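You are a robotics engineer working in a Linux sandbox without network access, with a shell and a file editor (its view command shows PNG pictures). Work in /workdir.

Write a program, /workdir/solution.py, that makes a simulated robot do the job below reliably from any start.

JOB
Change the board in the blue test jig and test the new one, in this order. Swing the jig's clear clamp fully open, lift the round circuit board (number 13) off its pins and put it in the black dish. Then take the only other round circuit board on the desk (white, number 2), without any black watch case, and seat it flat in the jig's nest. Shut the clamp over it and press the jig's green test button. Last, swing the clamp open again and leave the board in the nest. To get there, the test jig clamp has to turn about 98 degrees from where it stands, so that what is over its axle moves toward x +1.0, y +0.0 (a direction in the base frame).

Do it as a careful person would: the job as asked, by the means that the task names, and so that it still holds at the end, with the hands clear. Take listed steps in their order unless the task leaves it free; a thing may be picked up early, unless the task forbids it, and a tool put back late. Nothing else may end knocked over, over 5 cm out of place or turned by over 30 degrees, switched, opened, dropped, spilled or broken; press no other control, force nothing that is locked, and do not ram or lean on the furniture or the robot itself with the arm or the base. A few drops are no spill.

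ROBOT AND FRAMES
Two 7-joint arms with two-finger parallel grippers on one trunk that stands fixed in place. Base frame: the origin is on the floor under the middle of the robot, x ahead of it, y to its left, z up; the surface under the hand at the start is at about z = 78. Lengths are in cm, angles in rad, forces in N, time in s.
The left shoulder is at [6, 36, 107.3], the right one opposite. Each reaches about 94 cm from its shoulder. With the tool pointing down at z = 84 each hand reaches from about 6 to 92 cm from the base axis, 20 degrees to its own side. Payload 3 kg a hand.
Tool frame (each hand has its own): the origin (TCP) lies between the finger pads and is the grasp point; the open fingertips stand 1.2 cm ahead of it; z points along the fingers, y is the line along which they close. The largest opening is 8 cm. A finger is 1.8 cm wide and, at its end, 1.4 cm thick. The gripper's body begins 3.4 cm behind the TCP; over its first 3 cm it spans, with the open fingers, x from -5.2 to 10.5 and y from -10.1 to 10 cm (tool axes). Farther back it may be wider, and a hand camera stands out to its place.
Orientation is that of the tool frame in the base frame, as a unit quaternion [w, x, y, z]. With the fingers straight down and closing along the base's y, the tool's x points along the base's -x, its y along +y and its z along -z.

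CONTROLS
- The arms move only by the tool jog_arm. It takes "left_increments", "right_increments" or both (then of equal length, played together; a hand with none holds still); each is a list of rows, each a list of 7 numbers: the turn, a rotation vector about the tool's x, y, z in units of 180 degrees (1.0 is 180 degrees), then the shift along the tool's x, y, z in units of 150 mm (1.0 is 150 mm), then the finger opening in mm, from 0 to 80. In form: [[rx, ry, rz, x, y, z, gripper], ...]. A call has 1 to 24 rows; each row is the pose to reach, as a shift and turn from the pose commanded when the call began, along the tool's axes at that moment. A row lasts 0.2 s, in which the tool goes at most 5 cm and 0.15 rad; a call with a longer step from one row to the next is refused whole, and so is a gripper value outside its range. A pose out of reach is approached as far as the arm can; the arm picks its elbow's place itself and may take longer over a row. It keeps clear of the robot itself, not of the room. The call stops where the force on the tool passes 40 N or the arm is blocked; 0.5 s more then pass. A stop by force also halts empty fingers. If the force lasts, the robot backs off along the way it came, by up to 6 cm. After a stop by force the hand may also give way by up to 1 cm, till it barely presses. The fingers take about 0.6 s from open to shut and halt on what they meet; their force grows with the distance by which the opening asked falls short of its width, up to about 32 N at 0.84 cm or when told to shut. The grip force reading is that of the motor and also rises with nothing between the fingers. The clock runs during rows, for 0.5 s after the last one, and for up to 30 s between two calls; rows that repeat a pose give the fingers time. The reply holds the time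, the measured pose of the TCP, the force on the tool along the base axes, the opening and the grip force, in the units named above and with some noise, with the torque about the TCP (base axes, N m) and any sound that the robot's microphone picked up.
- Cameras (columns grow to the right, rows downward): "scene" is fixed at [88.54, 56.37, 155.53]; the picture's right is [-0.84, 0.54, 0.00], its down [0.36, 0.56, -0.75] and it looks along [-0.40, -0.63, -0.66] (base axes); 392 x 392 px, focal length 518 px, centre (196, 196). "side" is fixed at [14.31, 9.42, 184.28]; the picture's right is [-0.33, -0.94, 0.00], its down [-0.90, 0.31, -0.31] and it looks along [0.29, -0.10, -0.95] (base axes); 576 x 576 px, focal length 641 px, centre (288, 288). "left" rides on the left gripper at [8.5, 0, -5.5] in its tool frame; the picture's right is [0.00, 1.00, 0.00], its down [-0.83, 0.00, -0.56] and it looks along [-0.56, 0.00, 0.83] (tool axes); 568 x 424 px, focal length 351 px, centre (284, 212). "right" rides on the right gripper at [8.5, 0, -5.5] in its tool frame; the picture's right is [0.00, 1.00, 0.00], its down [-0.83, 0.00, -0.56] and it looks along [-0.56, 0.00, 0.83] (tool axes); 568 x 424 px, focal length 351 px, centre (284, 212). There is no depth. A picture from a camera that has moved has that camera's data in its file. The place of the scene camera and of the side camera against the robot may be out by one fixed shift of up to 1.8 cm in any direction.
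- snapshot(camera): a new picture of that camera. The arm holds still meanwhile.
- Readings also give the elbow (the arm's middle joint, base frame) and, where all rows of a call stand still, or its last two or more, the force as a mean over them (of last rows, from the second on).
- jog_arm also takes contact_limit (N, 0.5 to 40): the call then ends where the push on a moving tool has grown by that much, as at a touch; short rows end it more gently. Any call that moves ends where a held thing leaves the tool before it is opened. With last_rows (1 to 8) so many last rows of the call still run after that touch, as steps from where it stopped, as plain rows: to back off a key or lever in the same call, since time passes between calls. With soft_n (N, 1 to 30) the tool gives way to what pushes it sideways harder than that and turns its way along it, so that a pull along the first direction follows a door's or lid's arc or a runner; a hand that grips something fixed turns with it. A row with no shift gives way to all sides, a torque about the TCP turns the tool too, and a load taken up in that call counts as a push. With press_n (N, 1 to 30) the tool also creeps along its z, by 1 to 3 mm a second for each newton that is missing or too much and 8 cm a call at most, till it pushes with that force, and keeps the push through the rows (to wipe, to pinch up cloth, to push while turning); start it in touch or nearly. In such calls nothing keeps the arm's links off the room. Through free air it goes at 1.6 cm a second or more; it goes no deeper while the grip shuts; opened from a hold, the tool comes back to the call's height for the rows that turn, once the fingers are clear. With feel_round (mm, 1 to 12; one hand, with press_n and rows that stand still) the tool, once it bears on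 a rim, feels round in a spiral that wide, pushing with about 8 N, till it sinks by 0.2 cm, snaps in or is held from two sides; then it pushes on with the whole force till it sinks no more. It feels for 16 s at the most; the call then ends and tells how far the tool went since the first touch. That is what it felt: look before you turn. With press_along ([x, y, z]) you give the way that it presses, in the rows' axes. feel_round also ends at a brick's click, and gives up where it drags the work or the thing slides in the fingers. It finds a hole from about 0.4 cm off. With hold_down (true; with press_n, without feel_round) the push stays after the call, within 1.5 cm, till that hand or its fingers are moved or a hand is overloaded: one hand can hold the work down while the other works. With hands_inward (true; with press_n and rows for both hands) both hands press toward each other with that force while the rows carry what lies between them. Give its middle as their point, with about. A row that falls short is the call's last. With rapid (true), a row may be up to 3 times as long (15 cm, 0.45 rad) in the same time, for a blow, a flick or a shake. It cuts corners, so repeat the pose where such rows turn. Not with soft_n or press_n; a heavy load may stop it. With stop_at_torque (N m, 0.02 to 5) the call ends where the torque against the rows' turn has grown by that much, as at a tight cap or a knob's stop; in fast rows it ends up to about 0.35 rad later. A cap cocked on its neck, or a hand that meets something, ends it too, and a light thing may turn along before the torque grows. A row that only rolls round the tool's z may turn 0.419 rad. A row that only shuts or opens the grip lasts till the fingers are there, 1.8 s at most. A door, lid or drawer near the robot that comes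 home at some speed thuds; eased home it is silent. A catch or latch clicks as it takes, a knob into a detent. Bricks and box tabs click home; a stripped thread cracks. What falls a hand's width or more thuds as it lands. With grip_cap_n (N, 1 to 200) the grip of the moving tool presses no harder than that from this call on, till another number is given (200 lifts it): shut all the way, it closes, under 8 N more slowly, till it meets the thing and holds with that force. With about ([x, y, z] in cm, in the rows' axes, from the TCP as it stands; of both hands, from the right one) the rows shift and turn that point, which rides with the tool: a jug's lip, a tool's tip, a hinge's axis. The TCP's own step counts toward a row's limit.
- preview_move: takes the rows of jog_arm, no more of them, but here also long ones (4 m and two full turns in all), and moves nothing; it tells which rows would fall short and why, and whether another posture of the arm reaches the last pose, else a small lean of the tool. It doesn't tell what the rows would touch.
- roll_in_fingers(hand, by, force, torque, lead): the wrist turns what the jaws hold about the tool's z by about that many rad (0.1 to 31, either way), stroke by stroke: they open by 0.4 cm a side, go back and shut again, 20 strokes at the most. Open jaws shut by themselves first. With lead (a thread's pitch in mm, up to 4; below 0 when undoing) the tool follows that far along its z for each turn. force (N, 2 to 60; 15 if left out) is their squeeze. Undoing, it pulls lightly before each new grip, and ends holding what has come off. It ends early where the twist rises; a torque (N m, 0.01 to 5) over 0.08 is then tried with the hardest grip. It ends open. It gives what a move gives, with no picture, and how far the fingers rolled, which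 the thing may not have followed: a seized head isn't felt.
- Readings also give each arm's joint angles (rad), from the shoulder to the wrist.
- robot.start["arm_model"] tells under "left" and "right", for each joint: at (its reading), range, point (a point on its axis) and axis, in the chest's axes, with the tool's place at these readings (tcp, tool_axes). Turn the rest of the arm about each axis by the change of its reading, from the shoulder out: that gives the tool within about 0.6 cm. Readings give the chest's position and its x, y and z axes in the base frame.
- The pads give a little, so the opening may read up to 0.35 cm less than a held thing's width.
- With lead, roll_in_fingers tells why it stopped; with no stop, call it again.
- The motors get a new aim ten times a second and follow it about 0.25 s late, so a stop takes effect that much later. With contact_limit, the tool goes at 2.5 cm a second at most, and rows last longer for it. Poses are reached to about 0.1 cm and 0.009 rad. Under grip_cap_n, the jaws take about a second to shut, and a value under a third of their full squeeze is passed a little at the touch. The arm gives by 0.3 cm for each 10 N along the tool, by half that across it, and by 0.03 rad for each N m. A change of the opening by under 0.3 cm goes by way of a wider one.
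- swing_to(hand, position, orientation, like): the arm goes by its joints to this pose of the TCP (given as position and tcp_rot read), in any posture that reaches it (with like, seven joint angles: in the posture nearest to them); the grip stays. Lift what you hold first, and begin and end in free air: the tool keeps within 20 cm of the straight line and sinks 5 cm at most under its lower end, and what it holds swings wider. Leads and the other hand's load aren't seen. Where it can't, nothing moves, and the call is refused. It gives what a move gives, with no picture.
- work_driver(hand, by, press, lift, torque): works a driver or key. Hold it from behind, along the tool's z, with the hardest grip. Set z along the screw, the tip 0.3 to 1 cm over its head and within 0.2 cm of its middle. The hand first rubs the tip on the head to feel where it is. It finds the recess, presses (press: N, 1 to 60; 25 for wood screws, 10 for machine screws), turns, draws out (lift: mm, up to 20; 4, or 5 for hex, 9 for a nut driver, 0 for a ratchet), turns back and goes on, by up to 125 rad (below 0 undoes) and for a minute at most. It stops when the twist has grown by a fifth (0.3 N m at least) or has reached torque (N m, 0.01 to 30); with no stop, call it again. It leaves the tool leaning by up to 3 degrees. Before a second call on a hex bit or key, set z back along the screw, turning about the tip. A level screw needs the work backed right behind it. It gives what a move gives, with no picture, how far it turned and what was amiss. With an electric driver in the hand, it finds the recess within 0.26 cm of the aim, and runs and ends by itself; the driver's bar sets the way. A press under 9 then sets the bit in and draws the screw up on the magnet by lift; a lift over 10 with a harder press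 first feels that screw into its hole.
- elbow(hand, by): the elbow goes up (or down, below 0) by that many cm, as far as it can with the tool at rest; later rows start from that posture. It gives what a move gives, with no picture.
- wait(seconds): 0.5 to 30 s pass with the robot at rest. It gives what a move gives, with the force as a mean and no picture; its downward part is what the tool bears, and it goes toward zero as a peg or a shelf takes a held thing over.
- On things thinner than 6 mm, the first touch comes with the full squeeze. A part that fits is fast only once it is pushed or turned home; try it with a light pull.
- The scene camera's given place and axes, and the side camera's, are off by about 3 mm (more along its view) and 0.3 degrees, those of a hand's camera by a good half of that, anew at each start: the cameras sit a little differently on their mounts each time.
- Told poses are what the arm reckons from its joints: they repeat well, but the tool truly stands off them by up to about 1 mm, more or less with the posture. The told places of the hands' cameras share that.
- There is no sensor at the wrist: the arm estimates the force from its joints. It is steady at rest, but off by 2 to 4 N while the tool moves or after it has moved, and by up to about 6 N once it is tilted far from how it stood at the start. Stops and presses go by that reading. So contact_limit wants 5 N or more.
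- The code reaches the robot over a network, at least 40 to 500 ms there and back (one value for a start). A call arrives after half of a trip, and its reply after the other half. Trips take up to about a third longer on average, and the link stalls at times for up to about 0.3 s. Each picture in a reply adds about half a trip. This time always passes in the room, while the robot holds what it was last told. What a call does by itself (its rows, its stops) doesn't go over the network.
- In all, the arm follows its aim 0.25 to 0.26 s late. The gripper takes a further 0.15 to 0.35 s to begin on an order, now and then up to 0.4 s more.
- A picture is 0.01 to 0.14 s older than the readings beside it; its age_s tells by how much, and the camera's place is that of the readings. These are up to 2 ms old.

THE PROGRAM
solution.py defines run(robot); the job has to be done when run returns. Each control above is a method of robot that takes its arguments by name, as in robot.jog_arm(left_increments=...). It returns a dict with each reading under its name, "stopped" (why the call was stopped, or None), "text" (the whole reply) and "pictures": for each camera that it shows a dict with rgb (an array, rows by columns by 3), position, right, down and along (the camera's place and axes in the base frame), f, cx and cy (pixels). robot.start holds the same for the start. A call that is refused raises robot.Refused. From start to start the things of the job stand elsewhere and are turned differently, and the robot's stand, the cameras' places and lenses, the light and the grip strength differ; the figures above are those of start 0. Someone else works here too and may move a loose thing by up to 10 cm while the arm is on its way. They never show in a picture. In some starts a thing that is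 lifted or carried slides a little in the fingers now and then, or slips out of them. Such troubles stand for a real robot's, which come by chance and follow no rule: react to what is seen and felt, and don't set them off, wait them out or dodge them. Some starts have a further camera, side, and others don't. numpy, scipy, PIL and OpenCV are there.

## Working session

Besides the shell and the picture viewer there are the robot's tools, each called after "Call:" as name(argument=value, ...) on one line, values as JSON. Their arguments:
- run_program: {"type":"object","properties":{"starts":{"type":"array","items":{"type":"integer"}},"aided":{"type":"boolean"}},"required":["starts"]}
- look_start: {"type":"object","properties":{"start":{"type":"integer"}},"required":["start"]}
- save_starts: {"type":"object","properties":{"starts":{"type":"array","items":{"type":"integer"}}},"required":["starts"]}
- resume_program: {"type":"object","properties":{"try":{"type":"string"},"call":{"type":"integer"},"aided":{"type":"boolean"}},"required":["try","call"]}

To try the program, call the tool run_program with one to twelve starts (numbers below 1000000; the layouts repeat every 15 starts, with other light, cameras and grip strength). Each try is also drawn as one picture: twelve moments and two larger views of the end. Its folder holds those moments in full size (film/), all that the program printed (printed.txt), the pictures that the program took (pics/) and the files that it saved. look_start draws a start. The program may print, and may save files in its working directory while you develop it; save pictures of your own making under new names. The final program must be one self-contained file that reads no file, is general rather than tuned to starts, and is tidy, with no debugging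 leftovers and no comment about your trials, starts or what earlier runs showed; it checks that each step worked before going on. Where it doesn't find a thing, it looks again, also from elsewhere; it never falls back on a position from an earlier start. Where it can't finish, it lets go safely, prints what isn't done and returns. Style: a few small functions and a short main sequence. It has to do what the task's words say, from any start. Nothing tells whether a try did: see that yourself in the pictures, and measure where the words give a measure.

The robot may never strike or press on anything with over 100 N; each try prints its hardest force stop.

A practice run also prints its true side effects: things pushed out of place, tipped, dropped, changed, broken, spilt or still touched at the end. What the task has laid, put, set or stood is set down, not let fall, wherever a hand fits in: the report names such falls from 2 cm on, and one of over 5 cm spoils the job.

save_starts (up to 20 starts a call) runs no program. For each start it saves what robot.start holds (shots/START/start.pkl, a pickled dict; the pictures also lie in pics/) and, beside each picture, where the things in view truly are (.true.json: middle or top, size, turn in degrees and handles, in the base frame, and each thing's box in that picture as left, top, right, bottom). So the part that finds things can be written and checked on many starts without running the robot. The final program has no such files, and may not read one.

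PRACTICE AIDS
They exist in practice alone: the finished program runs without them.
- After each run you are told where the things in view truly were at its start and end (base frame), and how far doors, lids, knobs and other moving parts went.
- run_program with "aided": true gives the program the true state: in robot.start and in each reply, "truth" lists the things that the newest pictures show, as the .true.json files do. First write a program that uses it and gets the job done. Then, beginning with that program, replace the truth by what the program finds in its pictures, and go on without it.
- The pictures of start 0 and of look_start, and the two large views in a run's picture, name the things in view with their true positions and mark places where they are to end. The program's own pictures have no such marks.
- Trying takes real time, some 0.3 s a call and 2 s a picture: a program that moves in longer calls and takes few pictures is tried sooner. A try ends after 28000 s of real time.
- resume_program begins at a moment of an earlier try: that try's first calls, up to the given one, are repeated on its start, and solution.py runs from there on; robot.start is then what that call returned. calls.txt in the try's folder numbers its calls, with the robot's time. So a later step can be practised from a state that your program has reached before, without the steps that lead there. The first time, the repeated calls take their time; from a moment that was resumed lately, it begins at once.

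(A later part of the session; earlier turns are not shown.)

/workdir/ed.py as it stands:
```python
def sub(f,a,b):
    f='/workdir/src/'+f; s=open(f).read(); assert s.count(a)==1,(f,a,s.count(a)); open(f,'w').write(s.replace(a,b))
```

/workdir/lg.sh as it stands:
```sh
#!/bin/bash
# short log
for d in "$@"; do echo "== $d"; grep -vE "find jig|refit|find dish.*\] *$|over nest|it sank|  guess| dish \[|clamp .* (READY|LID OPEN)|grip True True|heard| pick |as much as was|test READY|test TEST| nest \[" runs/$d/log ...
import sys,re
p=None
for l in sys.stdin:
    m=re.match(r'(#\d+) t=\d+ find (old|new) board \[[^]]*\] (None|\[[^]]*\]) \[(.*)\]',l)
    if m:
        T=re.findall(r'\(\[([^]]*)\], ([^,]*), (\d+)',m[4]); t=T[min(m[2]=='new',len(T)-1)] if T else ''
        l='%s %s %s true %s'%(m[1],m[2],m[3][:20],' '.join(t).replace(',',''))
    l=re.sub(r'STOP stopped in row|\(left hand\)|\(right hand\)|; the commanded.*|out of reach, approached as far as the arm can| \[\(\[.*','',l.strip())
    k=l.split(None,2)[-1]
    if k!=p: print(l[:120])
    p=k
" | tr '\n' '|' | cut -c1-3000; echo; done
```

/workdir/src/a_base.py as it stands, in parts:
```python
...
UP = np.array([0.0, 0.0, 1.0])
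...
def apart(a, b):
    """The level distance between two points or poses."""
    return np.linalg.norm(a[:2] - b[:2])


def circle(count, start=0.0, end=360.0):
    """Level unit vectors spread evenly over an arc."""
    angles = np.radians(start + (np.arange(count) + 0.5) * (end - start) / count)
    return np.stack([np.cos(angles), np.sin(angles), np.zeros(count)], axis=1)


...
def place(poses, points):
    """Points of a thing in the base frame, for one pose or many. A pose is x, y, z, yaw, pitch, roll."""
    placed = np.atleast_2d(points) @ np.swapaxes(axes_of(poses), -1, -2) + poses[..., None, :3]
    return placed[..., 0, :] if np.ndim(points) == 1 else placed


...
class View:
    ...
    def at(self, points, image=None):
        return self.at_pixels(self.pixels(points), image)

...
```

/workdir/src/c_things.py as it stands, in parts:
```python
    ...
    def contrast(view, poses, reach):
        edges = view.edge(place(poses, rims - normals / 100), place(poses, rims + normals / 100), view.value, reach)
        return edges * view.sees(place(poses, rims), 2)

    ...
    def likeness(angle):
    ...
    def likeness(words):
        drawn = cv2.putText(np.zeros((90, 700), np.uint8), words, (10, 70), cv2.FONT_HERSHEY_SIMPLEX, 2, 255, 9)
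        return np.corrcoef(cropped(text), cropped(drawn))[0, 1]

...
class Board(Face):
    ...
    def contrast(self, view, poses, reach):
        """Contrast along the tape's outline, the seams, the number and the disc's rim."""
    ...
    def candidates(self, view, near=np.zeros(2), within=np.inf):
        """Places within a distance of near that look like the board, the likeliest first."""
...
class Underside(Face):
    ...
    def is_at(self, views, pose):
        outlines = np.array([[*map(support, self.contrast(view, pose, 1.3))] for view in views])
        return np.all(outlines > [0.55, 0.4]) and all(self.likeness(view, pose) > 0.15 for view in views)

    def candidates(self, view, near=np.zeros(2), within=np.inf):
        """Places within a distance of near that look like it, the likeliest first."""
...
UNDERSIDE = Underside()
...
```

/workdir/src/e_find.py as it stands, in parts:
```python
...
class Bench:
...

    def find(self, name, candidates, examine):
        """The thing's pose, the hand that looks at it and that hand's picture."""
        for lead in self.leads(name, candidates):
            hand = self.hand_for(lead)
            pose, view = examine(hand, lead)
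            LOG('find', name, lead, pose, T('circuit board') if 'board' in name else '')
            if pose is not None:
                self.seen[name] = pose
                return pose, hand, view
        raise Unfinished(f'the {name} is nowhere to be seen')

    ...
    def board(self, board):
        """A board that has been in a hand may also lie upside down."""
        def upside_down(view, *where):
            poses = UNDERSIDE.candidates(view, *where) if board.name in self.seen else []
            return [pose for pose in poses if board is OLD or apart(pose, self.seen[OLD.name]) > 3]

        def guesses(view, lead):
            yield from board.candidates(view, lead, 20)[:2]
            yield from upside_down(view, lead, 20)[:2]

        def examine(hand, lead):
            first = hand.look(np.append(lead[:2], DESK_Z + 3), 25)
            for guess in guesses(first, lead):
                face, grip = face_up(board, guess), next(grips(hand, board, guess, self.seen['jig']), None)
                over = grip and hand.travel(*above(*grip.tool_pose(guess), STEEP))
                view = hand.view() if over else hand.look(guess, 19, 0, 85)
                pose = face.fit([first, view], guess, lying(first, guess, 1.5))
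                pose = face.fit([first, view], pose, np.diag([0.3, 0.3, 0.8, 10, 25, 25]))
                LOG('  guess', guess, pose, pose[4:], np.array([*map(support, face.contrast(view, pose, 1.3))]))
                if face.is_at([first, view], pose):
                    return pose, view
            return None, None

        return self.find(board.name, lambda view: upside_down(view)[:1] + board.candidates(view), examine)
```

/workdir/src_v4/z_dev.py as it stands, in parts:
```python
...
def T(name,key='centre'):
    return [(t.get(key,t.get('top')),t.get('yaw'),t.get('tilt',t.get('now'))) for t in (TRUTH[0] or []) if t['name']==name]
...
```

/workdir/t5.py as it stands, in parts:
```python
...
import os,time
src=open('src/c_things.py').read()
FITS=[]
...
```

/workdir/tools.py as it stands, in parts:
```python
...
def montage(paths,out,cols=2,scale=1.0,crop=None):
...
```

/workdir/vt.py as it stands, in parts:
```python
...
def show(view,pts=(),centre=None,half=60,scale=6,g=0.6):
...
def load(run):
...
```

```bash
cd /workdir && cat > t27.py <<'E'
from vt import *
ex=pickle.load(open('under.pkl','rb'))+[('035_start17',j,(70.6,-7.5,78.4),180) for j in(30,40,41,42)]; last=None; T=[];F=[];ims=[]
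for run,j,c,t in sorted(set(ex)):
    if run!=last: R=load(run); last=run
    v=R[j]['v']
    for k in UNDERSIDE.candidates(v):
        ring=v.at(place(k,1.48*circle(32)-0.2*UP),v.light); d=v.at(place(k,np.vstack([r*circle(16) for r in(.3,.6,.9)])-0.25*UP),v.light)
        con=UNDERSIDE.contrast(v,k,1.3)
        x=np.array([*map(support,con),UNDERSIDE.likeness(v,k),np.quantile(ring,.1)-np.quantile(d,.9),np.quantile(con[0],.15)])
        if apart(k,np.array(c))<1: T.append(x)
        else: F.append(x); ims.append((x[0]+x[1],show(v,centre=k[:3],half=35,scale=1)))
print(np.array(T)); F=np.array(F); print(len(F),np.sort(F,axis=0)[-5:])
montage([i for _,i in sorted(ims,key=lambda a:-a[0])][:48],'o.png',cols=16)
E
python3 t27.py
```

```text
[[ 0.96  1.01  0.92  0.8   0.41]
 [ 1.08  0.92  1.42  1.35  1.01]
 [ 1.22  0.66  1.46  1.41  1.39]
 [ 1.02  0.71  0.95  0.77  0.85]
 [ 1.03  0.79  0.94  0.82  0.83]
 [ 1.2   0.8   1.51  1.31  1.19]
 [ 0.91  0.72  1.05  0.14  0.2 ]
 [ 0.79  0.51  0.82 -0.18 -0.03]
 [ 0.99  0.65  0.95  0.84  0.86]
 [ 1.14  0.67  1.11  0.96  1.11]
 [ 1.02  0.51  1.    0.96  0.98]]
42 [[0.87 0.71 0.8  0.09 0.23]
 [0.88 0.71 0.93 0.11 0.28]
 [0.89 0.73 1.11 0.29 0.33]
 [0.92 0.76 1.18 0.57 0.41]
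 [0.93 0.77 1.5  0.82 0.44]]
```

View /workdir/o.png

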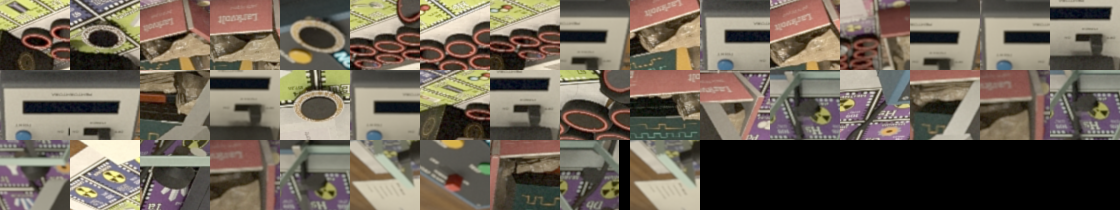

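```bash
cd /workdir && python3 - <<'E'
from ed import sub
sub('c_things.py','np.all(outlines > [0.55, 0.4]) and all(self.likeness(view, pose) > 0.15 for view in views)','np.all(outlines > [0.72, 0.42]) and all(self.likeness(view, pose) > 0.5 for view in views)')
sub('e_find.py','''        def guesses(view, lead):
''','''        def candidates(view):
            poses = board.candidates(view)
            return poses[:1] + upside_down(view)[:1] + poses[1:]

        def guesses(view, lead):
''')
sub('e_find.py','lambda view: upside_down(view)[:1] + board.candidates(view), examine','candidates, examine')
E
./e.sh wedge; cat > lg2.sh <<'E'
#!/bin/bash
cd /workdir; ./lg.sh $(ls runs | grep "^$1") | sed -E 's/#[0-9]+ (t=[0-9]+ )? *//g; s/dish -?[0-9]+ \[[^]]*\]\|//g; s/carry [23]\|//g; s/  +/ /g'
E
chmod +x lg2.sh; sed -i 's/cut -c1-3000/cut -c1-4500/' lg.sh
```

```text
1114 solution.py
```

Call:
run_program(starts=[22], aided=true)

```text
start 22: the program ran to its end; ended at 2161 s after 904 calls; force stops 0; side effects: case was pushed out of place; picture: runs/036_start22/film.png
truly, at the start (base frame, cm): test jig clamp middle [66.7, 11.5, 83.7], turned to 0.0 degrees (shut 0.0, open 100.0); circuit board middle [66.7, 11.5, 82.5], turned -90.0 degrees; parts dish middle [42.0, 19.2, 79.2], turned 65.0 degrees; circuit board middle [74.6, -20.7, 79.5], turned -90.0 degrees; test jig nest top [66.7, 11.5, 82.0], turned -90.0 degrees; test jig test button middle [58.4, 8.5, 82.1], slid to -0.0 (shut 0.0, open 0.2); charger power switch middle [53.7, 39.9, 81.7], slid to 0.0 (shut 0.0, open 1.2); charger middle [56.5, 31.5, 79.7], turned -90.0 degrees; twin-tip probe middle [68.0, 34.9, 78.6], turned -90.0 degrees; test jig flash button middle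 [58.4, 12.9, 82.1], slid to -0.0 (shut 0.0, open 0.2); probe lead middle [73.4, 38.5, 78.7]; multimeter dial middle [73.1, 48.5, 82.1], turned to 0.0 degrees (shut 0.0, open 120.0); wristwatch middle [67.1, -20.2, 80.2], turned -90.0 degrees; first part of the stud strap middle [68.2, -16.7, 79.6], turned to -0.3 degrees (shut -40.0, open 40.0); test jig power switch middle [54.5, 7.9, 82.7], slid to 1.2 (shut 0.0, open 1.2); first part of the holed strap middle [69.4, -22.8, 79.6], turned to 0.3 degrees (shut -40.0, open 40.0)
truly, at the end (base frame, cm): test jig clamp middle [71.1, 11.5, 87.1], turned to 100.0 degrees (shut 0.0, open 100.0); circuit board middle [42.2, 19.3, 78.8], turned -3.0 degrees; parts dish middle [42.0, 19.2, 79.2], turned 65.0 degrees; circuit board middle [74.2, -19.8, 78.4], turned 60.0 degrees; test jig nest top [66.7, 11.5, 82.0], turned -90.0 degrees; test jig test button middle [58.4, 8.5, 82.1], slid to -0.0 (shut 0.0, open 0.2); charger power switch middle [53.7, 39.9, 81.7], slid to 0.0 (shut 0.0, open 1.2); charger middle [56.5, 31.5, 79.7], turned -90.0 degrees; build list middle [56.0, -30.7, 78.0], its own corners [[51.8, -19.5, 78.0], [48.9, -40.3, 78.0], [60.3, -41.9, 78.0], [63.2, -21.1, 78.0]], 100% lying open; top gift box lid middle [73.2, -49.5, 94.5], turned to -0.0 degrees (shut 0.0, open 150.0); top gift box middle [73.4, -49.6, 91.8], turned -96.0 degrees; middle gift box lid middle [73.6, -49.1, 89.0], turned to -0.0 degrees (shut 0.0, open 150.0); twin-tip probe middle [68.0, 34.9, 78.6], turned -90.0 degrees; test jig flash button middle [58.4, 12.9, 82.1], slid to -0.0 (shut 0.0, open 0.2); middle gift box middle [73.8, -49.1, 86.3], turned -94.0 degrees; bottom gift box lid middle [73.1, -48.9, 83.4], turned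 to -0.0 degrees (shut 0.0, open 150.0)
truly, parts that move: test jig clamp turns from 0 (shut) to 100 (open) degrees: 0 at the start, 0 to 100 on the way, 100 at the end; test jig test button slides from 0 (shut) to 2 (open) mm: -0 at the start, -0 to -0 on the way, -0 at the end; charger power switch slides from 0 (shut) to 12 (open) mm: 0 at the start, 0 to 0 on the way, 0 at the end; test jig flash button slides from 0 (shut) to 2 (open) mm: -0 at the start, -0 to -0 on the way, -0 at the end; multimeter dial turns from 0 (shut) to 120 (open) degrees: 0 at the start, 0 to 0 on the way, 0 at the end; first part of the stud strap turns from -40 (shut) to 40 (open) degrees: -0.3 at the start, -14 to 6.9 on the way, -9.5 at the end; test jig power switch slides from 0 (shut) to 12 (open) mm: 12 at the start, 11.7 to 12 on the way, 11.7 at the end; first part of the holed strap turns from -40 (shut) to 40 (open) degrees: 0.3 at the start, -10.1 to 6.6 on the way, -10 at the end
Stopped: the new board is nowhere to be seen. Not done: seat the new board; shut the clamp; press the test button; open the clamp again
```

```bash
cd /workdir && ./lg2.sh 036; grep -c "carry 3" runs/036*/log.txt
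```

```text
== 036_start22
old [66.65 11.48 82.58 9 true 66.7 11.5 82.5 -90.0 0|DROP (-16.9, 5.9)|old [46.85 13.19 78.68 1 true 46.9 13.2 78.4 83.0 180|DROP (-16.9, -3.5)|old None true 48.6 7.4 78.4 109.0 0|old [ 74.67 -20.71 79.5 true 48.6 7.4 78.4 109.0 0|grip True False 2.30 [-0. 0.04 -0.02]|old [ 75.74 -19.25 79.5 true 48.6 7.4 78.4 109.0 0|grip True False 2.30 [ 0.01 -0.05 0.25]|old None true 48.6 7.4 78.4 109.0 0|old [ 76.41 -17.82 78.74 true 48.6 7.4 78.4 109.0 0|grip True False 2.30 [ 0.06 -0.05 -0.04]|old None true 48.6 7.4 78.4 109.0 0|right hand : row 3 (row 3: the arm is stretched; short by 1.9 cm and 0.07|old None true 48.6 7.4 78.4 109.0 0|right hand : row 2 (row 2: the arm is stretched; short by 1.0 cm and 0.0 r|old None true 48.6 7.4 78.4 109.0 0|old [ 76.27 -17.57 78.7 true 48.6 7.4 78.4 109.0 0|grip False False 2.38 [0.12 0.02 0.4 ]|grip False False 3.67 [0.1 0.05 1.23]|grip False False 3.67 [0.11 0.07 1.2 ]|grip False False 4.38 [0.04 0.01 0.99]|grip False False 4.35 [0.06 0.02 1.77]|grip False False 4.38 [ 0.14 -0.11 1.72]|grip False False 4.38 [0.06 0.21 1.99]|drag -59.88|old None true 48.6 7.4 78.4 109.0 0|left hand : row 2 (row 2: the arm is stretched; short by 2.8 cm and 0.087|old None true 48.6 7.4 78.4 109.0 0|left hand : row 1 (row 1: the arm is stretched; short by 1.6 cm and 0.07 r|old None true 48.6 7.4 78.4 109.0 0|old [ 48.64 7.35 78.38 true 48.6 7.4 78.4 109.0 0|DROP (-11.0, -1.0)|old None true 55.7 10.5 82.4 90.0 0|old [ 78.08 -20.61 78.66 true 55.7 10.5 82.4 90.0 0|grip True False 2.27 [-0.05 0.18 0.26]|old None true 55.7 10.5 82.4 90.0 0|left hand : row 1 (row 1: the arm is stretched; short by 1.4 cm and 0.052|old None true 55.7 10.5 82.4 90.0 0|old [ 55.58 10.47 82.7 - true 55.7 10.5 82.4 90.0 0|grip False False 3.75 [ 0.03 -0. 0.96]|old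 [ 42.18 19.21 78.96 true 42.2 19.3 78.8 -3.0 0|new None true 78.2 -20.2 78.4 -65.0 0|new [ 78.16 -20.26 78.44 true 78.2 -20.2 78.4 -65.0 0|DROP (-0.7, -12.5)|new [ 65.94 -1.07 78.44 true 66.0 -1.0 78.4 -41.0 0|DROP (5.3, -28.5)|new None true 71.2 -19.3 78.4 60.0 180|left hand : row 6 (row 6: the arm is stretched; short by 0.4 cm and 0.035|new None true 71.2 -19.3 78.4 60.0 180|new [ 71.08 -19.31 78.82 true 71.2 -19.3 78.4 60.0 180|grip False False 4.40 [-0.02 0.15 1.68]|grip False False 4.40 [0.3 0.3 2.18]|grip False False 4.40 [-0. 0.57 2.45]|drag -10.55|new None true 74.2 -19.8 78.4 60.0 180|

0
```

```bash
cd /workdir && L=runs/036_start22/log.txt; grep -A7 "DROP (-16.9, -3.5)" $L | sed -E 's/ \[\(\[.*//' | cut -c1-150; grep -A5 "DROP (-11.0" $L | sed -E 's/ \[\(\[.*//'| cut -c1-150;  grep -A4 "DROP (5.3" $L | sed -E 's/ \[\(\[.*//'| cut -c1-150; grep -A3 "drag -10" $L | sed -E 's/ \[\(\[.*//'| cut -c1-150
```

```text
#14 t=114 DROP (-16.9, -3.5)
#15 t=117 find dish [ 42.04  19.16  80.  -180. ] [ 42.04  19.22  80.  -180. ] 
#17 t=128   guess [ 48.43  7.44 79.18 -69.65] [ 48.63  7.34 78.39 -70.7 ] [0.47 1.73] [0.63 0.23 0.16 1.02]
#17 t=128 find old board [49.85 8.01 85.08 29.14] None
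#21 t=160   guess [ 74.43 -20.72 79.8 152.26] [ 74.67 -20.71 79.5 149.29] [ 7.85 -6.51] [0.41 0.17 0.23 0.79]
#21 t=160 find old board [ 73.5 -20.24 81.94 151.99] [ 74.67 -20.71 79.5 149.29]
#22 t=165 pick 180 [ 74.62 -20.71 79.58 144.47] [ 5.93 -7.97] [0.31 0.15 0.23 0.51]
#22 t=176 grip True False 2.30 [-0.  0.04 -0.02]
#93 t=813 DROP (-11.0, -1.0)
#94 t=817 find dish [ 42.03  19.18  80.  -180. ] [ 42.04  19.17  80.  -180. ] 
#96 t=827   guess [ 55.55 10.5  82.72 -90.22] [ 55.65 10.48 82.5 -89.79] [0.52 1.67] [0.66 0.43 0.13 0.98]
#96 t=827 find old board [ 55.76 10.47 85.08 -90.03] None
#100 t=855   guess [ 78.05 -20.56 78.79 171.33] [ 78.08 -20.61 78.66 169.02] [-0.11 -2.92] [0.38 0.13 0.21 0.87]
#100 t=855 find old board [ 76.57 -19.71 82.04 163.1 ] [ 78.08 -20.61 78.66 169.02]
#162 t=1382 DROP (5.3, -28.5)
#163 t=1384 find new board [ 72.06 -16.98 84.98 89.91] None
#167 t=1423   guess [ 41.95 19.16 79.86 163.31] [ 42.17 19.18 78.88 155.29] [ 4.41 -4.77] [0.35 0.17 0.09 1.07]
#167 t=1423 find new board [ 42.42 18.2  83.47 162.37] None
#169 t=1435   guess [ 42.11 19.2  79.59 165.69] [ 42.12 19.21 79.03 159.1 ] [ 3.58 -4.22] [0.35 0.14 0.08 1.06]
#200 t=1717 drag -10.55
#201 t=1740 find new board [ 71.08 -19.31 78.82 -2.96] None
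#205 t=1779   guess [ 41.97 19.14 79.58 157.54] [ 42.16 19.2  78.94 154.52] [ 5.77 -6.24] [0.39 0.14 0.11 1. ]
#205 t=1779 find new board [ 42.43 18.2  83.64 162.58] None
```

```bash
cd /workdir && ls && wc -l src/* && cat b.sh e.sh && cat src/a_base.py src/b_vision.py
```

```text
__pycache__
a.out
b.out
b.sh
ba.pkl
ba.py
base.py
cand.pkl
ds.py
ds1.pkl
ds2.pkl
e.sh
e1.py
e_job_v1.py
ed.py
exp
fing.py
isat.pkl
kin.py
lg.sh
lg2.sh
o.png
o0.txt
o1.txt
pics
runs
seated.pkl
shots
solution.py
src
src_v1
src_v2
src_v3
src_v4
start0
t1.py
t10.py
t11.py
t12.py
t13.py
t14.py
t15.py
t16.py
t17.py
t18.py
t19.out
t19.py
t2.py
t20.py
t21.py
t22.py
t23.py
t24.py
t25.py
t26.py
t27.py
t28.py
t3.py
t4.py
t4b.py
t5.py
t5b.py
t6.py
t7.py
t8.py
t9.py
tools.py
under.pkl
vt.py
  136 src/a_base.py
   32 src/b_vision.py
  294 src/c_things.py
  246 src/d_hand.py
  105 src/e_find.py
  246 src/f_job.py
   43 src/z_dev.py
 1102 total
#!/bin/bash
cd /workdir; if [ "$1" = final ]; then cat src/[a-y]_*.py | grep -v '^ *LOG(' > solution.py; else cat src/[a-z]_*.py > solution.py; fi; python3 -m py_compile solution.py && wc -l solution.py
#!/bin/bash
cd /workdir; cat src/[a-y]_*.py exp/$1.py src/z_dev.py > solution.py; python3 -m py_compile solution.py && wc -l solution.py
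"""Changes the circuit board in the test jig and tests the new one.

Lengths are in cm and angles in degrees, in the robot's base frame unless a comment names another.
"""
import itertools

import cv2
import numpy as np
from scipy.spatial.transform import Rotation

UP = np.array([0.0, 0.0, 1.0])
DOWN = np.diag([-1.0, 1.0, -1.0])
DESK_Z = 78.0
DESK_X, DESK_Y = (18.0, 94.0), (-50.0, 50.0)


def turn(axis, degrees):
    return Rotation.from_euler(axis, degrees, degrees=True).as_matrix()


def heading(degrees):
    return turn('z', degrees)[:, 0]


def bearing(vector):
    return np.degrees(np.arctan2(vector[1], vector[0]))


def wrap(degrees, period=360.0):
    return (degrees + period / 2) % period - period / 2


def apart(a, b):
    """The level distance between two points or poses."""
    return np.linalg.norm(a[:2] - b[:2])


def circle(count, start=0.0, end=360.0):
    """Level unit vectors spread evenly over an arc."""
    angles = np.radians(start + (np.arange(count) + 0.5) * (end - start) / count)
    return np.stack([np.cos(angles), np.sin(angles), np.zeros(count)], axis=1)


def axes_of(poses):
    return Rotation.from_euler('ZYX', poses[..., 3:], degrees=True).as_matrix()


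def place(poses, points):
    """Points of a thing in the base frame, for one pose or many. A pose is x, y, z, yaw, pitch, roll."""
    placed = np.atleast_2d(points) @ np.swapaxes(axes_of(poses), -1, -2) + poses[..., None, :3]
    return placed[..., 0, :] if np.ndim(points) == 1 else placed


def line(a, b, count):
    return np.linspace(a, b, 2 * count + 1)[1::2]


def desk_grid(z, step):
    x, y = np.meshgrid(np.arange(*DESK_X, step), np.arange(*DESK_Y, step))
    return np.stack([x, y, np.full_like(x, z)], axis=-1)


def peaks(scores):
    return scores >= cv2.dilate(scores, np.ones((5, 5)))


def support(contrast):
    """How well an outline is borne out along its whole length; a few strong edges count for little."""
    return np.sqrt(np.clip(contrast, 0, None)).mean(axis=-1)


def maximise(score, guess, spread, rounds=14, trials=160):
    """Cross-entropy search; score gives one number for each row of parameters.

    spread is the reach of each of the first parameters, or rows that tell the directions to search in."""
    rng = np.random.default_rng(0)
    ways = np.diag(spread) if np.ndim(spread) == 1 else np.array(spread)
    ways = np.pad(ways, ((0, 0), (0, len(guess) - ways.shape[1])))
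    best, reach = np.array(guess, float), np.ones(len(ways))
    for _ in range(rounds):
        steps = reach * rng.uniform(-1, 1, (trials, len(ways)))
        steps[0] = 0
        scores = score(best + steps @ ways)
        order = np.argsort(-scores)
        best = best + steps[order[0]] @ ways
        reach = np.clip(2 * steps[order[:8]].std(axis=0), 0.45 * reach, 0.9 * reach)
    return best, scores[order[0]]


class View:
    """A picture and its camera."""

    def __init__(self, picture, origin=None):
        self.rgb = cv2.GaussianBlur(np.asarray(picture['rgb'], np.float32), (0, 0), 0.6)
        self.grey = self.rgb.mean(axis=2)
        self.value = self.rgb.max(axis=2)
        red, green, blue = np.moveaxis(np.log(self.rgb + 15), 2, 0)
        white = blue >= np.quantile(blue, 0.93)
        self.light, self.yellow, self.green = (channel - np.median(channel[white]) for channel in (
            (red + green + blue) / 3, (red + green) / 2 - blue, green - red))
        self.axes = np.array([picture[name] for name in ('right', 'down', 'along')], float)
        self.axes /= np.linalg.norm(self.axes, axis=1, keepdims=True)
        self.origin = np.array(picture['position'] if origin is None else origin, float)
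        self.focal = picture['f']
        self.middle = np.array([picture['cx'], picture['cy']]) - 0.5

    def pixels(self, points):
        local = (points - self.origin) @ self.axes.T
        return self.focal * local[..., :2] / np.maximum(local[..., 2:], 1e-3) + self.middle

    def sees(self, points, margin=0):
        uv = self.pixels(points)
        return np.all((uv >= margin) & (uv <= np.array(self.grey.shape[::-1]) - 1 - margin), axis=-1)

    def at_pixels(self, uv, image=None):
        image = self.grey if image is None else image
        flat = uv.reshape(-1, uv.shape[-2], 2).astype(np.float32)
        values = cv2.remap(image, flat, None, cv2.INTER_LINEAR, borderMode=cv2.BORDER_REPLICATE)
        return values.reshape(uv.shape[:-1] + image.shape[2:])

    def at(self, points, image=None):
        return self.at_pixels(self.pixels(points), image)

    def edge(self, inner, outer, image=None, reach=1.0):
        """Contrast across edges: how much brighter it is a pixel toward inner than a pixel toward outer."""
        a, b = self.pixels(inner), self.pixels(outer)
        step = reach * (a - b) / (np.linalg.norm(a - b, axis=-1, keepdims=True) + 1e-9)
        return self.at_pixels((a + b) / 2 + step, image) - self.at_pixels((a + b) / 2 - step, image)

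    def blobs(self, image, z, radius, count):
        """The places on level z where a spot of about this radius stands out most in the image."""
        points = desk_grid(z, radius / 2.5)
        level = self.at(points, image)
        spots = cv2.GaussianBlur(level, (0, 0), 1.3) - cv2.GaussianBlur(level, (0, 0), 3.2)
        found = peaks(spots) & self.sees(points, 3)
        return points[found][np.argsort(-spots[found])[:count]]


# ---------------------------------------------------------------- hand cameras

CAMERA_PLACE = np.array([8.5, 0.0, -5.5])
CAMERA_AXES = np.array([[0.0, 1.0, 0.0], [-0.8269, 0.0, -0.5623], [-0.5623, 0.0, 0.8269]])


def camera_place(picture, opening):
    """Where a hand camera really sits in the tool's frame, from the edges of the open fingers' dark pads."""
    view = View(picture)
    share = np.linspace(0, 1, 16)[:, None]
    points, normals = [], []
    for side in (-1, 1):
        y = opening / 2
        for a, b, outward in (((0.88, y + 0.92, 0.9), (0.88, y + 0.932, -0.4), (0, 0.01, 0)),
                              ((0.65, y + 0.73, -0.639), (-0.65, y + 0.73, -0.639), (0, 0, -0.01))):
            points.append((np.array(a) * (1 - share) + np.array(b) * share) * [1, side, 1])
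            normals.append(np.tile(np.array(outward) * [1, side, 1], (len(share), 1)))
    points = (np.vstack(points) - CAMERA_PLACE) @ CAMERA_AXES.T
    normals = np.vstack(normals) @ CAMERA_AXES.T

    def score(shifts):
        local = points - shifts[:, None]
        contrast = view.edge(view.origin + (local + normals) @ view.axes, view.origin + (local - normals) @ view.axes,
                             reach=reach)
        return np.sqrt(np.clip(contrast, 0, None)).mean(axis=1)

    reach = 2.5
    shift, _ = maximise(score, np.zeros(3), [0.4, 0.4, 0.6], rounds=5, trials=3000)
    reach = 1.0
    return CAMERA_PLACE + maximise(score, shift, [0.08, 0.08, 0.2])[0] @ CAMERA_AXES
```

```bash
cd /workdir && cat src/c_things.py
```

```text
# ---------------------------------------------------------------- the jig
# Its pose is the middle of the top of the nest's ring, with x toward the clamp's hinge.

JIG_HEIGHT = 4.4
RING_RADIUS, BUTTON_RADIUS = 2.38, 0.78
FLASH, TEST, ERASE = np.array([[-8.3, 1.4, -0.03], [-8.3, -3.0, -0.03], [-8.3, -7.4, -0.03]])
DISPLAY = np.array([-5.4, -3.0, -0.5])
PANEL = np.array([[x, y, -0.5] for x, y in [(-8.3, -0.8), (-8.3, -5.2), (-11.5, 1.5), (-11.5, -7.5), (-5.4, -8.6),
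                                            (-5.4, 2.6), (-2.5, -5), (-2.5, -8), (2.5, -6)]])
HINGE, KNOB, KNOB_RADIUS = np.array([3.6, 0.0, 1.2]), np.array([-6.0, 0.0, 1.7]), 0.8
SHUT, OPEN = 0.0, 100.0
SEAT = np.array([-0.06, 0.0, 0.05])
FREE_SPOT = np.array([-2.0, -7.0, 0.3])
OBSTACLES = [([-200, -200, -50], [200, 200, -JIG_HEIGHT - 0.3]), ([-15.7, -11, -5], [5.3, 5, -0.3]),
             ([3.4, -3.8, 0], [9, 3.8, 5.8]), ([4.6, -3.8, 0], [9, 3.8, 8.6])]


def spin(points, step):
    """Poses at each of the points, in every yaw."""
    return np.array([[*point, yaw, 0, 0] for point in points for yaw in np.arange(-180, 180, step)]).reshape(-1, 6)


def ranked(fits, least):
    """The distinct poses that score more than least, the best first."""
    poses = [pose for pose, score in sorted(fits, key=lambda fit: -fit[1]) if score > least]
    return [pose for i, pose in enumerate(poses) if all(apart(pose, other) > 3 for other in poses[:i])]


def jig_likeness(view, poses):
    """How clearly the three coloured buttons and the lit display stand out from an evenly dark panel."""
    def stands_out(image, points, usual):
        panel = np.quantile(view.at(place(poses, PANEL), image), 0.85, axis=-1)
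        return np.clip(view.at(place(poses, points), image).mean(axis=-1) - panel, 0, None) / usual

    spot = 0.5 * circle(6)
    parts = [stands_out(view.green, TEST + spot, 0.5), stands_out(view.yellow, FLASH + spot, 0.8),
             stands_out(view.light, ERASE + spot, 1.0),
             stands_out(view.green, DISPLAY + line([0, -3.5, 0], [0, 3.5, 0], 14), 0.3)]
    return np.min(parts, axis=0) + 0.2 * np.mean(parts, axis=0)


def jig_candidates(view):
    poses = spin(view.blobs(view.green, DESK_Z + JIG_HEIGHT, 0.8, 25), 3)
    if not len(poses):
        return []
    poses[:, :3] = place(poses, -TEST)
    pose, score = maximise(lambda rows: jig_likeness(view, rows), poses[np.argmax(jig_likeness(view, poses))],
                           [0.5, 0.5, 0, 4], 6)
    return ranked([(pose, score)], 0.6)


def fit_jig(views, guess, buttons=(FLASH, TEST, ERASE)):
    """The pose that puts the rims of the ring and the buttons on edges, or None; without buttons the yaw is kept."""
    normals = np.vstack([circle(60)] + [circle(20)] * len(buttons))
    rims = np.vstack([RING_RADIUS * circle(60)] + [button + BUTTON_RADIUS * circle(20) for button in buttons])

    def contrast(view, poses, reach):
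        edges = view.edge(place(poses, rims - normals / 100), place(poses, rims + normals / 100), view.value, reach)
        return edges * view.sees(place(poses, rims), 2)

    pose = guess
    for reach, spread, rounds, trials in ((3, [0.6, 0.6, 0.5, 4], 6, 600), (1, [0.15, 0.15, 0.3, 1], 14, 160)):
        pose, _ = maximise(lambda rows: sum(support(contrast(view, rows, reach)) for view in views),
                           pose, spread if buttons else spread[:3], rounds, trials)
    return pose if np.mean(contrast(views[0], pose, 1.5)[:60] > 8) > 0.7 else None


def clamp_angle(view, jig):
    """The clamp's angle, from the bright edges of its clear plate and the outline of its dark knob."""
    def likeness(angle):
        def ridge(a, b):
            points = place(jig, HINGE + line(a, b, 20) @ turn('y', angle).T)
            aside = np.cross(points - view.origin, points[-1] - points[0])
            aside *= 0.33 / np.linalg.norm(aside, axis=1, keepdims=True)
            left, middle, right = (view.at(points + side * aside, view.light) for side in (-1, 0, 1))
            return support(middle - np.maximum(left, right))

        knob = place(jig, HINGE + turn('y', angle) @ KNOB)
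        outline = KNOB_RADIUS * circle(24)[:, :2] @ np.linalg.svd([knob - view.origin])[2][1:]
        inside, outside = (view.at(knob + size * outline, view.light) for size in (0.8, 1.2))
        sides = np.mean([ridge([-2.5, y, 0], [-6.7, y, 0]) for y in (-2.8, 2.8)])
        return ridge([-6.9, -2.6, 0], [-6.9, 2.6, 0]) + sides + support(outside - inside)

    return max(np.arange(-4, 108, 0.5), key=likeness)


def read_display(view, jig):
    """What the display says, or None."""
    down, across = np.meshgrid(np.linspace(0.85, -0.85, 32), np.linspace(4.0, -4.0, 160), indexing='ij')
    text = view.at(place(jig, DISPLAY + np.stack([down, across, 0 * down], axis=-1).reshape(-1, 3))).reshape(down.shape)

    def cropped(image):
        x, y, width, height = cv2.boundingRect(np.uint8(image >= image.min() / 2 + image.max() / 2))
        return cv2.GaussianBlur(cv2.resize(np.float32(image[y:y + height, x:x + width]), (96, 16)), (0, 0), 1.2).ravel()

    def likeness(words):
        drawn = cv2.putText(np.zeros((90, 700), np.uint8), words, (10, 70), cv2.FONT_HERSHEY_SIMPLEX, 2, 255, 9)
        return np.corrcoef(cropped(text), cropped(drawn))[0, 1]

    words = max(('READY', 'LID OPEN', 'NO BOARD', 'TEST 2', 'PASS', 'FAIL'), key=likeness)
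    return words if likeness(words) > 0.35 else None


# ---------------------------------------------------------------- the boards
# A board's pose is the middle of the top of its disc, with x along the battery toward its taped end.

BOARD_RADIUS = 1.75
BOARD_LEVELS = DESK_Z + 0.8, DESK_Z + JIG_HEIGHT
BATTERY_LENGTH, BATTERY_WIDTH, BATTERY_HEIGHT, TAPE_LENGTH = 2.82, 1.44, 0.43, 0.6


def trace(strokes, count):
    """Points spread along strokes on top of the battery, and the normals to the left of them."""
    corners = [np.column_stack([stroke, np.full(len(stroke), BATTERY_HEIGHT)]) for stroke in strokes]
    runs = [line(a, b, count) for stroke in corners for a, b in zip(stroke, stroke[1:])]
    normals = np.vstack([np.cross(UP, np.gradient(run, axis=0)) for run in runs])
    return np.vstack(runs), normals / np.linalg.norm(normals, axis=1, keepdims=True)


class Face:
    """One side of a board; contrast gives the strength of each of its outlines in a picture."""

    def match(self, views, poses, reach=1.3):
        return np.mean([sum(map(support, self.contrast(view, poses, reach))) for view in views], axis=0)

    def fit(self, views, guess, ways):
        """The pose, searched for in the given ways, that best puts outlines and marks where the pictures have them."""
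        pose, _ = maximise(lambda rows: self.match(views, rows, 1.7), guess, ways, 5, 300)
        return maximise(lambda rows: self.match(views, rows, 1.0), pose, 0.3 * np.array(ways), 11, 120)[0]


class Board(Face):
    """A white disc under a battery that has amber tape round one end, a dark seam along each side and a number on it."""

    def __init__(self, name, battery, ink, number):
        self.name, self.battery, self.ink = name, np.array([*battery, 0.0]), ink
        front, half = BATTERY_LENGTH / 2, BATTERY_WIDTH / 2
        back = front - TAPE_LENGTH
        self.tape = trace([np.add(battery, [[back, -half], [back, half], [front, half], [front, -half], [back, -half]])], 7)
        self.seams = trace([np.add(battery, [[-1.25, side], [0.5, side]]) for side in (-half, half)], 12)
        self.number = trace(number, 3)

    def likeness(self, view, poses):
        """How much a place looks like a white disc with a strip of amber at one end of it; 1 or more is a match."""
        tape = place(poses, self.battery + line([1.1, -0.6, BATTERY_HEIGHT], [1.1, 0.6, BATTERY_HEIGHT], 5))
        disc = place(poses, np.vstack([1.4 * circle(12, 50, 310), 0.6 * circle(6, 70, 290)]))
        yellow, amber = view.at(disc, view.yellow), view.at(tape, view.yellow)
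        taped = np.quantile(amber, 0.3, axis=-1) - np.quantile(yellow, 0.85, axis=-1)
        hue = view.at(tape, view.green).mean(axis=-1) / np.maximum(amber.mean(axis=-1), 0.1)
        tint = np.quantile(np.hypot(yellow, view.at(disc, view.green)), 0.75, axis=-1)
        light = np.quantile(view.at(disc, view.light), 0.2, axis=-1)
        rim, beyond = (np.log(view.at(place(poses, radius * circle(24)), view.rgb) + 15) for radius in (1.45, 2.15))
        outline = np.quantile(np.abs(rim - beyond).max(axis=-1), 0.25, axis=-1)
        parts = np.array([taped / 0.25, (0.35 - np.abs(hue + 0.32)) / 0.17, (0.35 - tint) / 0.17, (light + 1.5) / 0.6])
        return parts.min(axis=0).clip(None, 1) + 0.1 * (parts.clip(None, 3) - 1).sum(axis=0) + np.minimum(outline, 0.4)

    def contrast(self, view, poses, reach):
        """Contrast along the tape's outline, the seams, the number and the disc's rim."""
        def darkness(points, normals):
            left, middle, right = (view.at(place(poses, points + side * reach * normals), view.light) for side in (-0.12, 0, 0.12))
            return np.minimum(left, right) - middle

        first = np.atleast_2d(poses)[0]
        points, normals = self.tape
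        shows_wall = (normals @ ((view.origin - first[:3]) @ axes_of(first)) > 0) & (normals[:, 0] > -0.5)
        points = points - 0.28 * np.outer(shows_wall, UP)
        tape = view.edge(place(poses, points - normals / 100), place(poses, points + normals / 100), view.yellow, reach)
        inner, outer = (place(poses, (BOARD_RADIUS + side) * circle(60)) for side in (-0.01, 0.01))
        rim = np.maximum(view.edge(inner, outer, view.light, reach), 0) - view.edge(inner, outer, view.yellow, reach)
        return tape, darkness(*self.seams), darkness(*self.number), rim

    def is_at(self, views, pose):
        """Tells whether a board with this number is at the pose; the last picture is a close one, and glare may hide the tape in one."""
        tape, _, number, rim = np.transpose([[*map(support, self.contrast(view, pose, 1.3))] for view in views])
        likeness = max(self.likeness(view, pose) for view in views)
        return tape.max() > 0.45 and number[-1] > self.ink and rim[-1] > 0.33 and likeness > 1.1

    def candidates(self, view, near=np.zeros(2), within=np.inf):
        """Places within a distance of near that look like the board, the likeliest first."""
        def by_tape(poses):
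            return np.concatenate([place(poses, -self.battery - [1.1, 0, BATTERY_HEIGHT]), poses[..., 3:]], axis=-1)

        def likeness(poses):
            return self.likeness(view, by_tape(poses))

        def aligned(pose):
            ways = [maximise(lambda rows: self.match([view], by_tape(rows), 2), pose + [0, 0, 0, yaw, 0, 0], [0.4, 0.4, 0, 45], 3, 400)
                    for yaw in (0, 180)]
            return by_tape(max(ways, key=lambda way: way[1])[0])

        rough = []
        for level in BOARD_LEVELS:
            tapes = view.blobs(view.yellow, level + BATTERY_HEIGHT, 0.55, 2000)
            poses = spin(tapes[np.linalg.norm(tapes[:, :2] - near[:2], axis=1) < within][:300], 15)
            if len(poses):
                scores = likeness(poses).reshape(-1, 24)
                best = poses.reshape(-1, 24, 6)[np.arange(len(scores)), scores.argmax(axis=1)]
                rough += [maximise(likeness, pose, [0.3, 0.3, 0, 15], 4, 60) for pose in best[np.argsort(-scores.max(axis=1))[:16]]]
        fits = [self.fit([view], pose, lying(view, pose, 0.7)) for pose in (aligned(pose) for pose, score in rough if score > 0.7)]
        return ranked([(pose, self.match([view], pose) + self.likeness(view, pose) / 2) for pose in fits], 1.85)


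class Underside(Face):
    """Either board when it lies upside down: a black disc in a pale ring."""

    def contrast(self, view, poses, reach):
        def outward(radius, z):
            inner, outer = (place(poses, (radius + side) * circle(48) + z * UP) for side in (-0.01, 0.01))
            return view.edge(outer, inner, view.light, reach)

        return outward(1.2, -0.25), np.abs(outward(BOARD_RADIUS, -0.1))

    def likeness(self, view, poses):
        """How much paler the ring is than the disc; the ring round a watch's black face is red, and does not count."""
        disc, ring = (place(poses, radius * circle(32) - 0.2 * UP) for radius in (0.9, 1.48))
        paler = np.quantile(view.at(ring, view.light), 0.3, axis=-1) - np.quantile(view.at(disc, view.light), 0.7, axis=-1)
        return np.where(np.median(view.at(ring, view.green), axis=-1) > -0.25, paler, -1)

    def is_at(self, views, pose):
        outlines = np.array([[*map(support, self.contrast(view, pose, 1.3))] for view in views])
        return np.all(outlines > [0.72, 0.42]) and all(self.likeness(view, pose) > 0.5 for view in views)

    def candidates(self, view, near=np.zeros(2), within=np.inf):
        """Places within a distance of near that look like it, the likeliest first."""
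        spots = [spot for level in BOARD_LEVELS for spot in view.blobs(-view.light, level, 1.2, 300) if apart(spot, near) < within]
        rough = [maximise(lambda rows: self.likeness(view, rows), [*spot, 0, 0, 180], [0.5, 0.5], 2, 30) for spot in spots]
        rough.sort(key=lambda fit: -fit[1])
        fits = [self.fit([view], pose, np.diag([0.6, 0.6, 0.6, 0, 35, 35])) for pose, _ in rough[:12]]
        return ranked([(pose, self.match([view], pose)) for pose in fits if self.is_at([view], pose)], 0)


def lying(view, pose, depth):
    """The ways in which a level board may differ from a guess: across the desk, along the line of sight, in yaw."""
    ray = (pose[:3] - view.origin) / np.linalg.norm(pose[:3] - view.origin)
    return [[0.3, 0, 0, 0], [0, 0.3, 0, 0], [*depth * ray, 0], [*0.4 * heading(pose[3] - 90), 20]]


def is_level(pose):
    return abs(axes_of(pose)[2, 2]) > 0.98


def is_upside_down(pose):
    return axes_of(pose)[2, 2] < 0


OLD = Board('old board', (0.01, -0.3), 0.2, [
    [(-0.48, -0.14), (-0.01, -0.16)],
    [(-0.46, -0.32), (-0.44, -0.45), (-0.34, -0.58), (-0.25, -0.55), (-0.22, -0.45), (-0.15, -0.52), (-0.04, -0.57),
     (0.02, -0.5), (-0.04, -0.38)]])
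NEW = Board('new board', (0.1, 0.105), 0.27, [
    [(-0.3, -0.07), (-0.33, 0.26), (-0.19, 0.21), (-0.09, 0.01), (0.04, -0.08), (0.17, -0.06), (0.22, 0.07), (0.14, 0.19)],
    [(-0.45, 0.58), (-0.15, 0.58), (0.17, 0.58)]])
UNDERSIDE = Underside()


def face_up(board, pose):
    return UNDERSIDE if is_upside_down(pose) else board


# ---------------------------------------------------------------- the dish
# Its pose is the middle of its rim.

DISH_RADIUS, DISH_HEIGHT = 4.4, 2.0


def dish_likeness(view, poses):
    """How clearly a black disc of the dish's size stands out, all round, from what lies about it."""
    def sample(points):
        return np.log(view.at(place(poses, points), view.value) + 15)

    inside = np.quantile(sample(np.vstack([radius * circle(20) for radius in (2.9, 3.8)])), 0.7, axis=-1)
    contrast = sample(5.2 * circle(36)) - np.maximum(sample(3.8 * circle(36)), inside[..., None])
    return support(np.minimum(contrast, 0.5)) / 0.7


def dish_candidates(view):
    points = desk_grid(DESK_Z + DISH_HEIGHT, 0.8)
    scores = dish_likeness(view, spin(points.reshape(-1, 3), 360)).reshape(points.shape[:2]) * view.sees(points, 15)
    return ranked(zip(spin(points[peaks(scores)], 360), scores[peaks(scores)]), 0.75)


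def fit_dish(view, near):
    """The pose of the dish, if the picture shows its rim all round within a hand's breadth of near."""
    def contrast(poses, reach):
        inner, outer = (place(poses, (DISH_RADIUS + side) * circle(72)) for side in (-0.01, 0.01))
        return view.edge(outer, inner, np.log(view.value + 15), reach)

    for guess in dish_candidates(view):
        pose, _ = maximise(lambda rows: support(contrast(rows, 3)), guess, [0.8, 0.8], 8)
        if apart(pose, near) < 14 and np.quantile(contrast(pose, 4), 0.25) > 0.2:
            return pose
    return None
```

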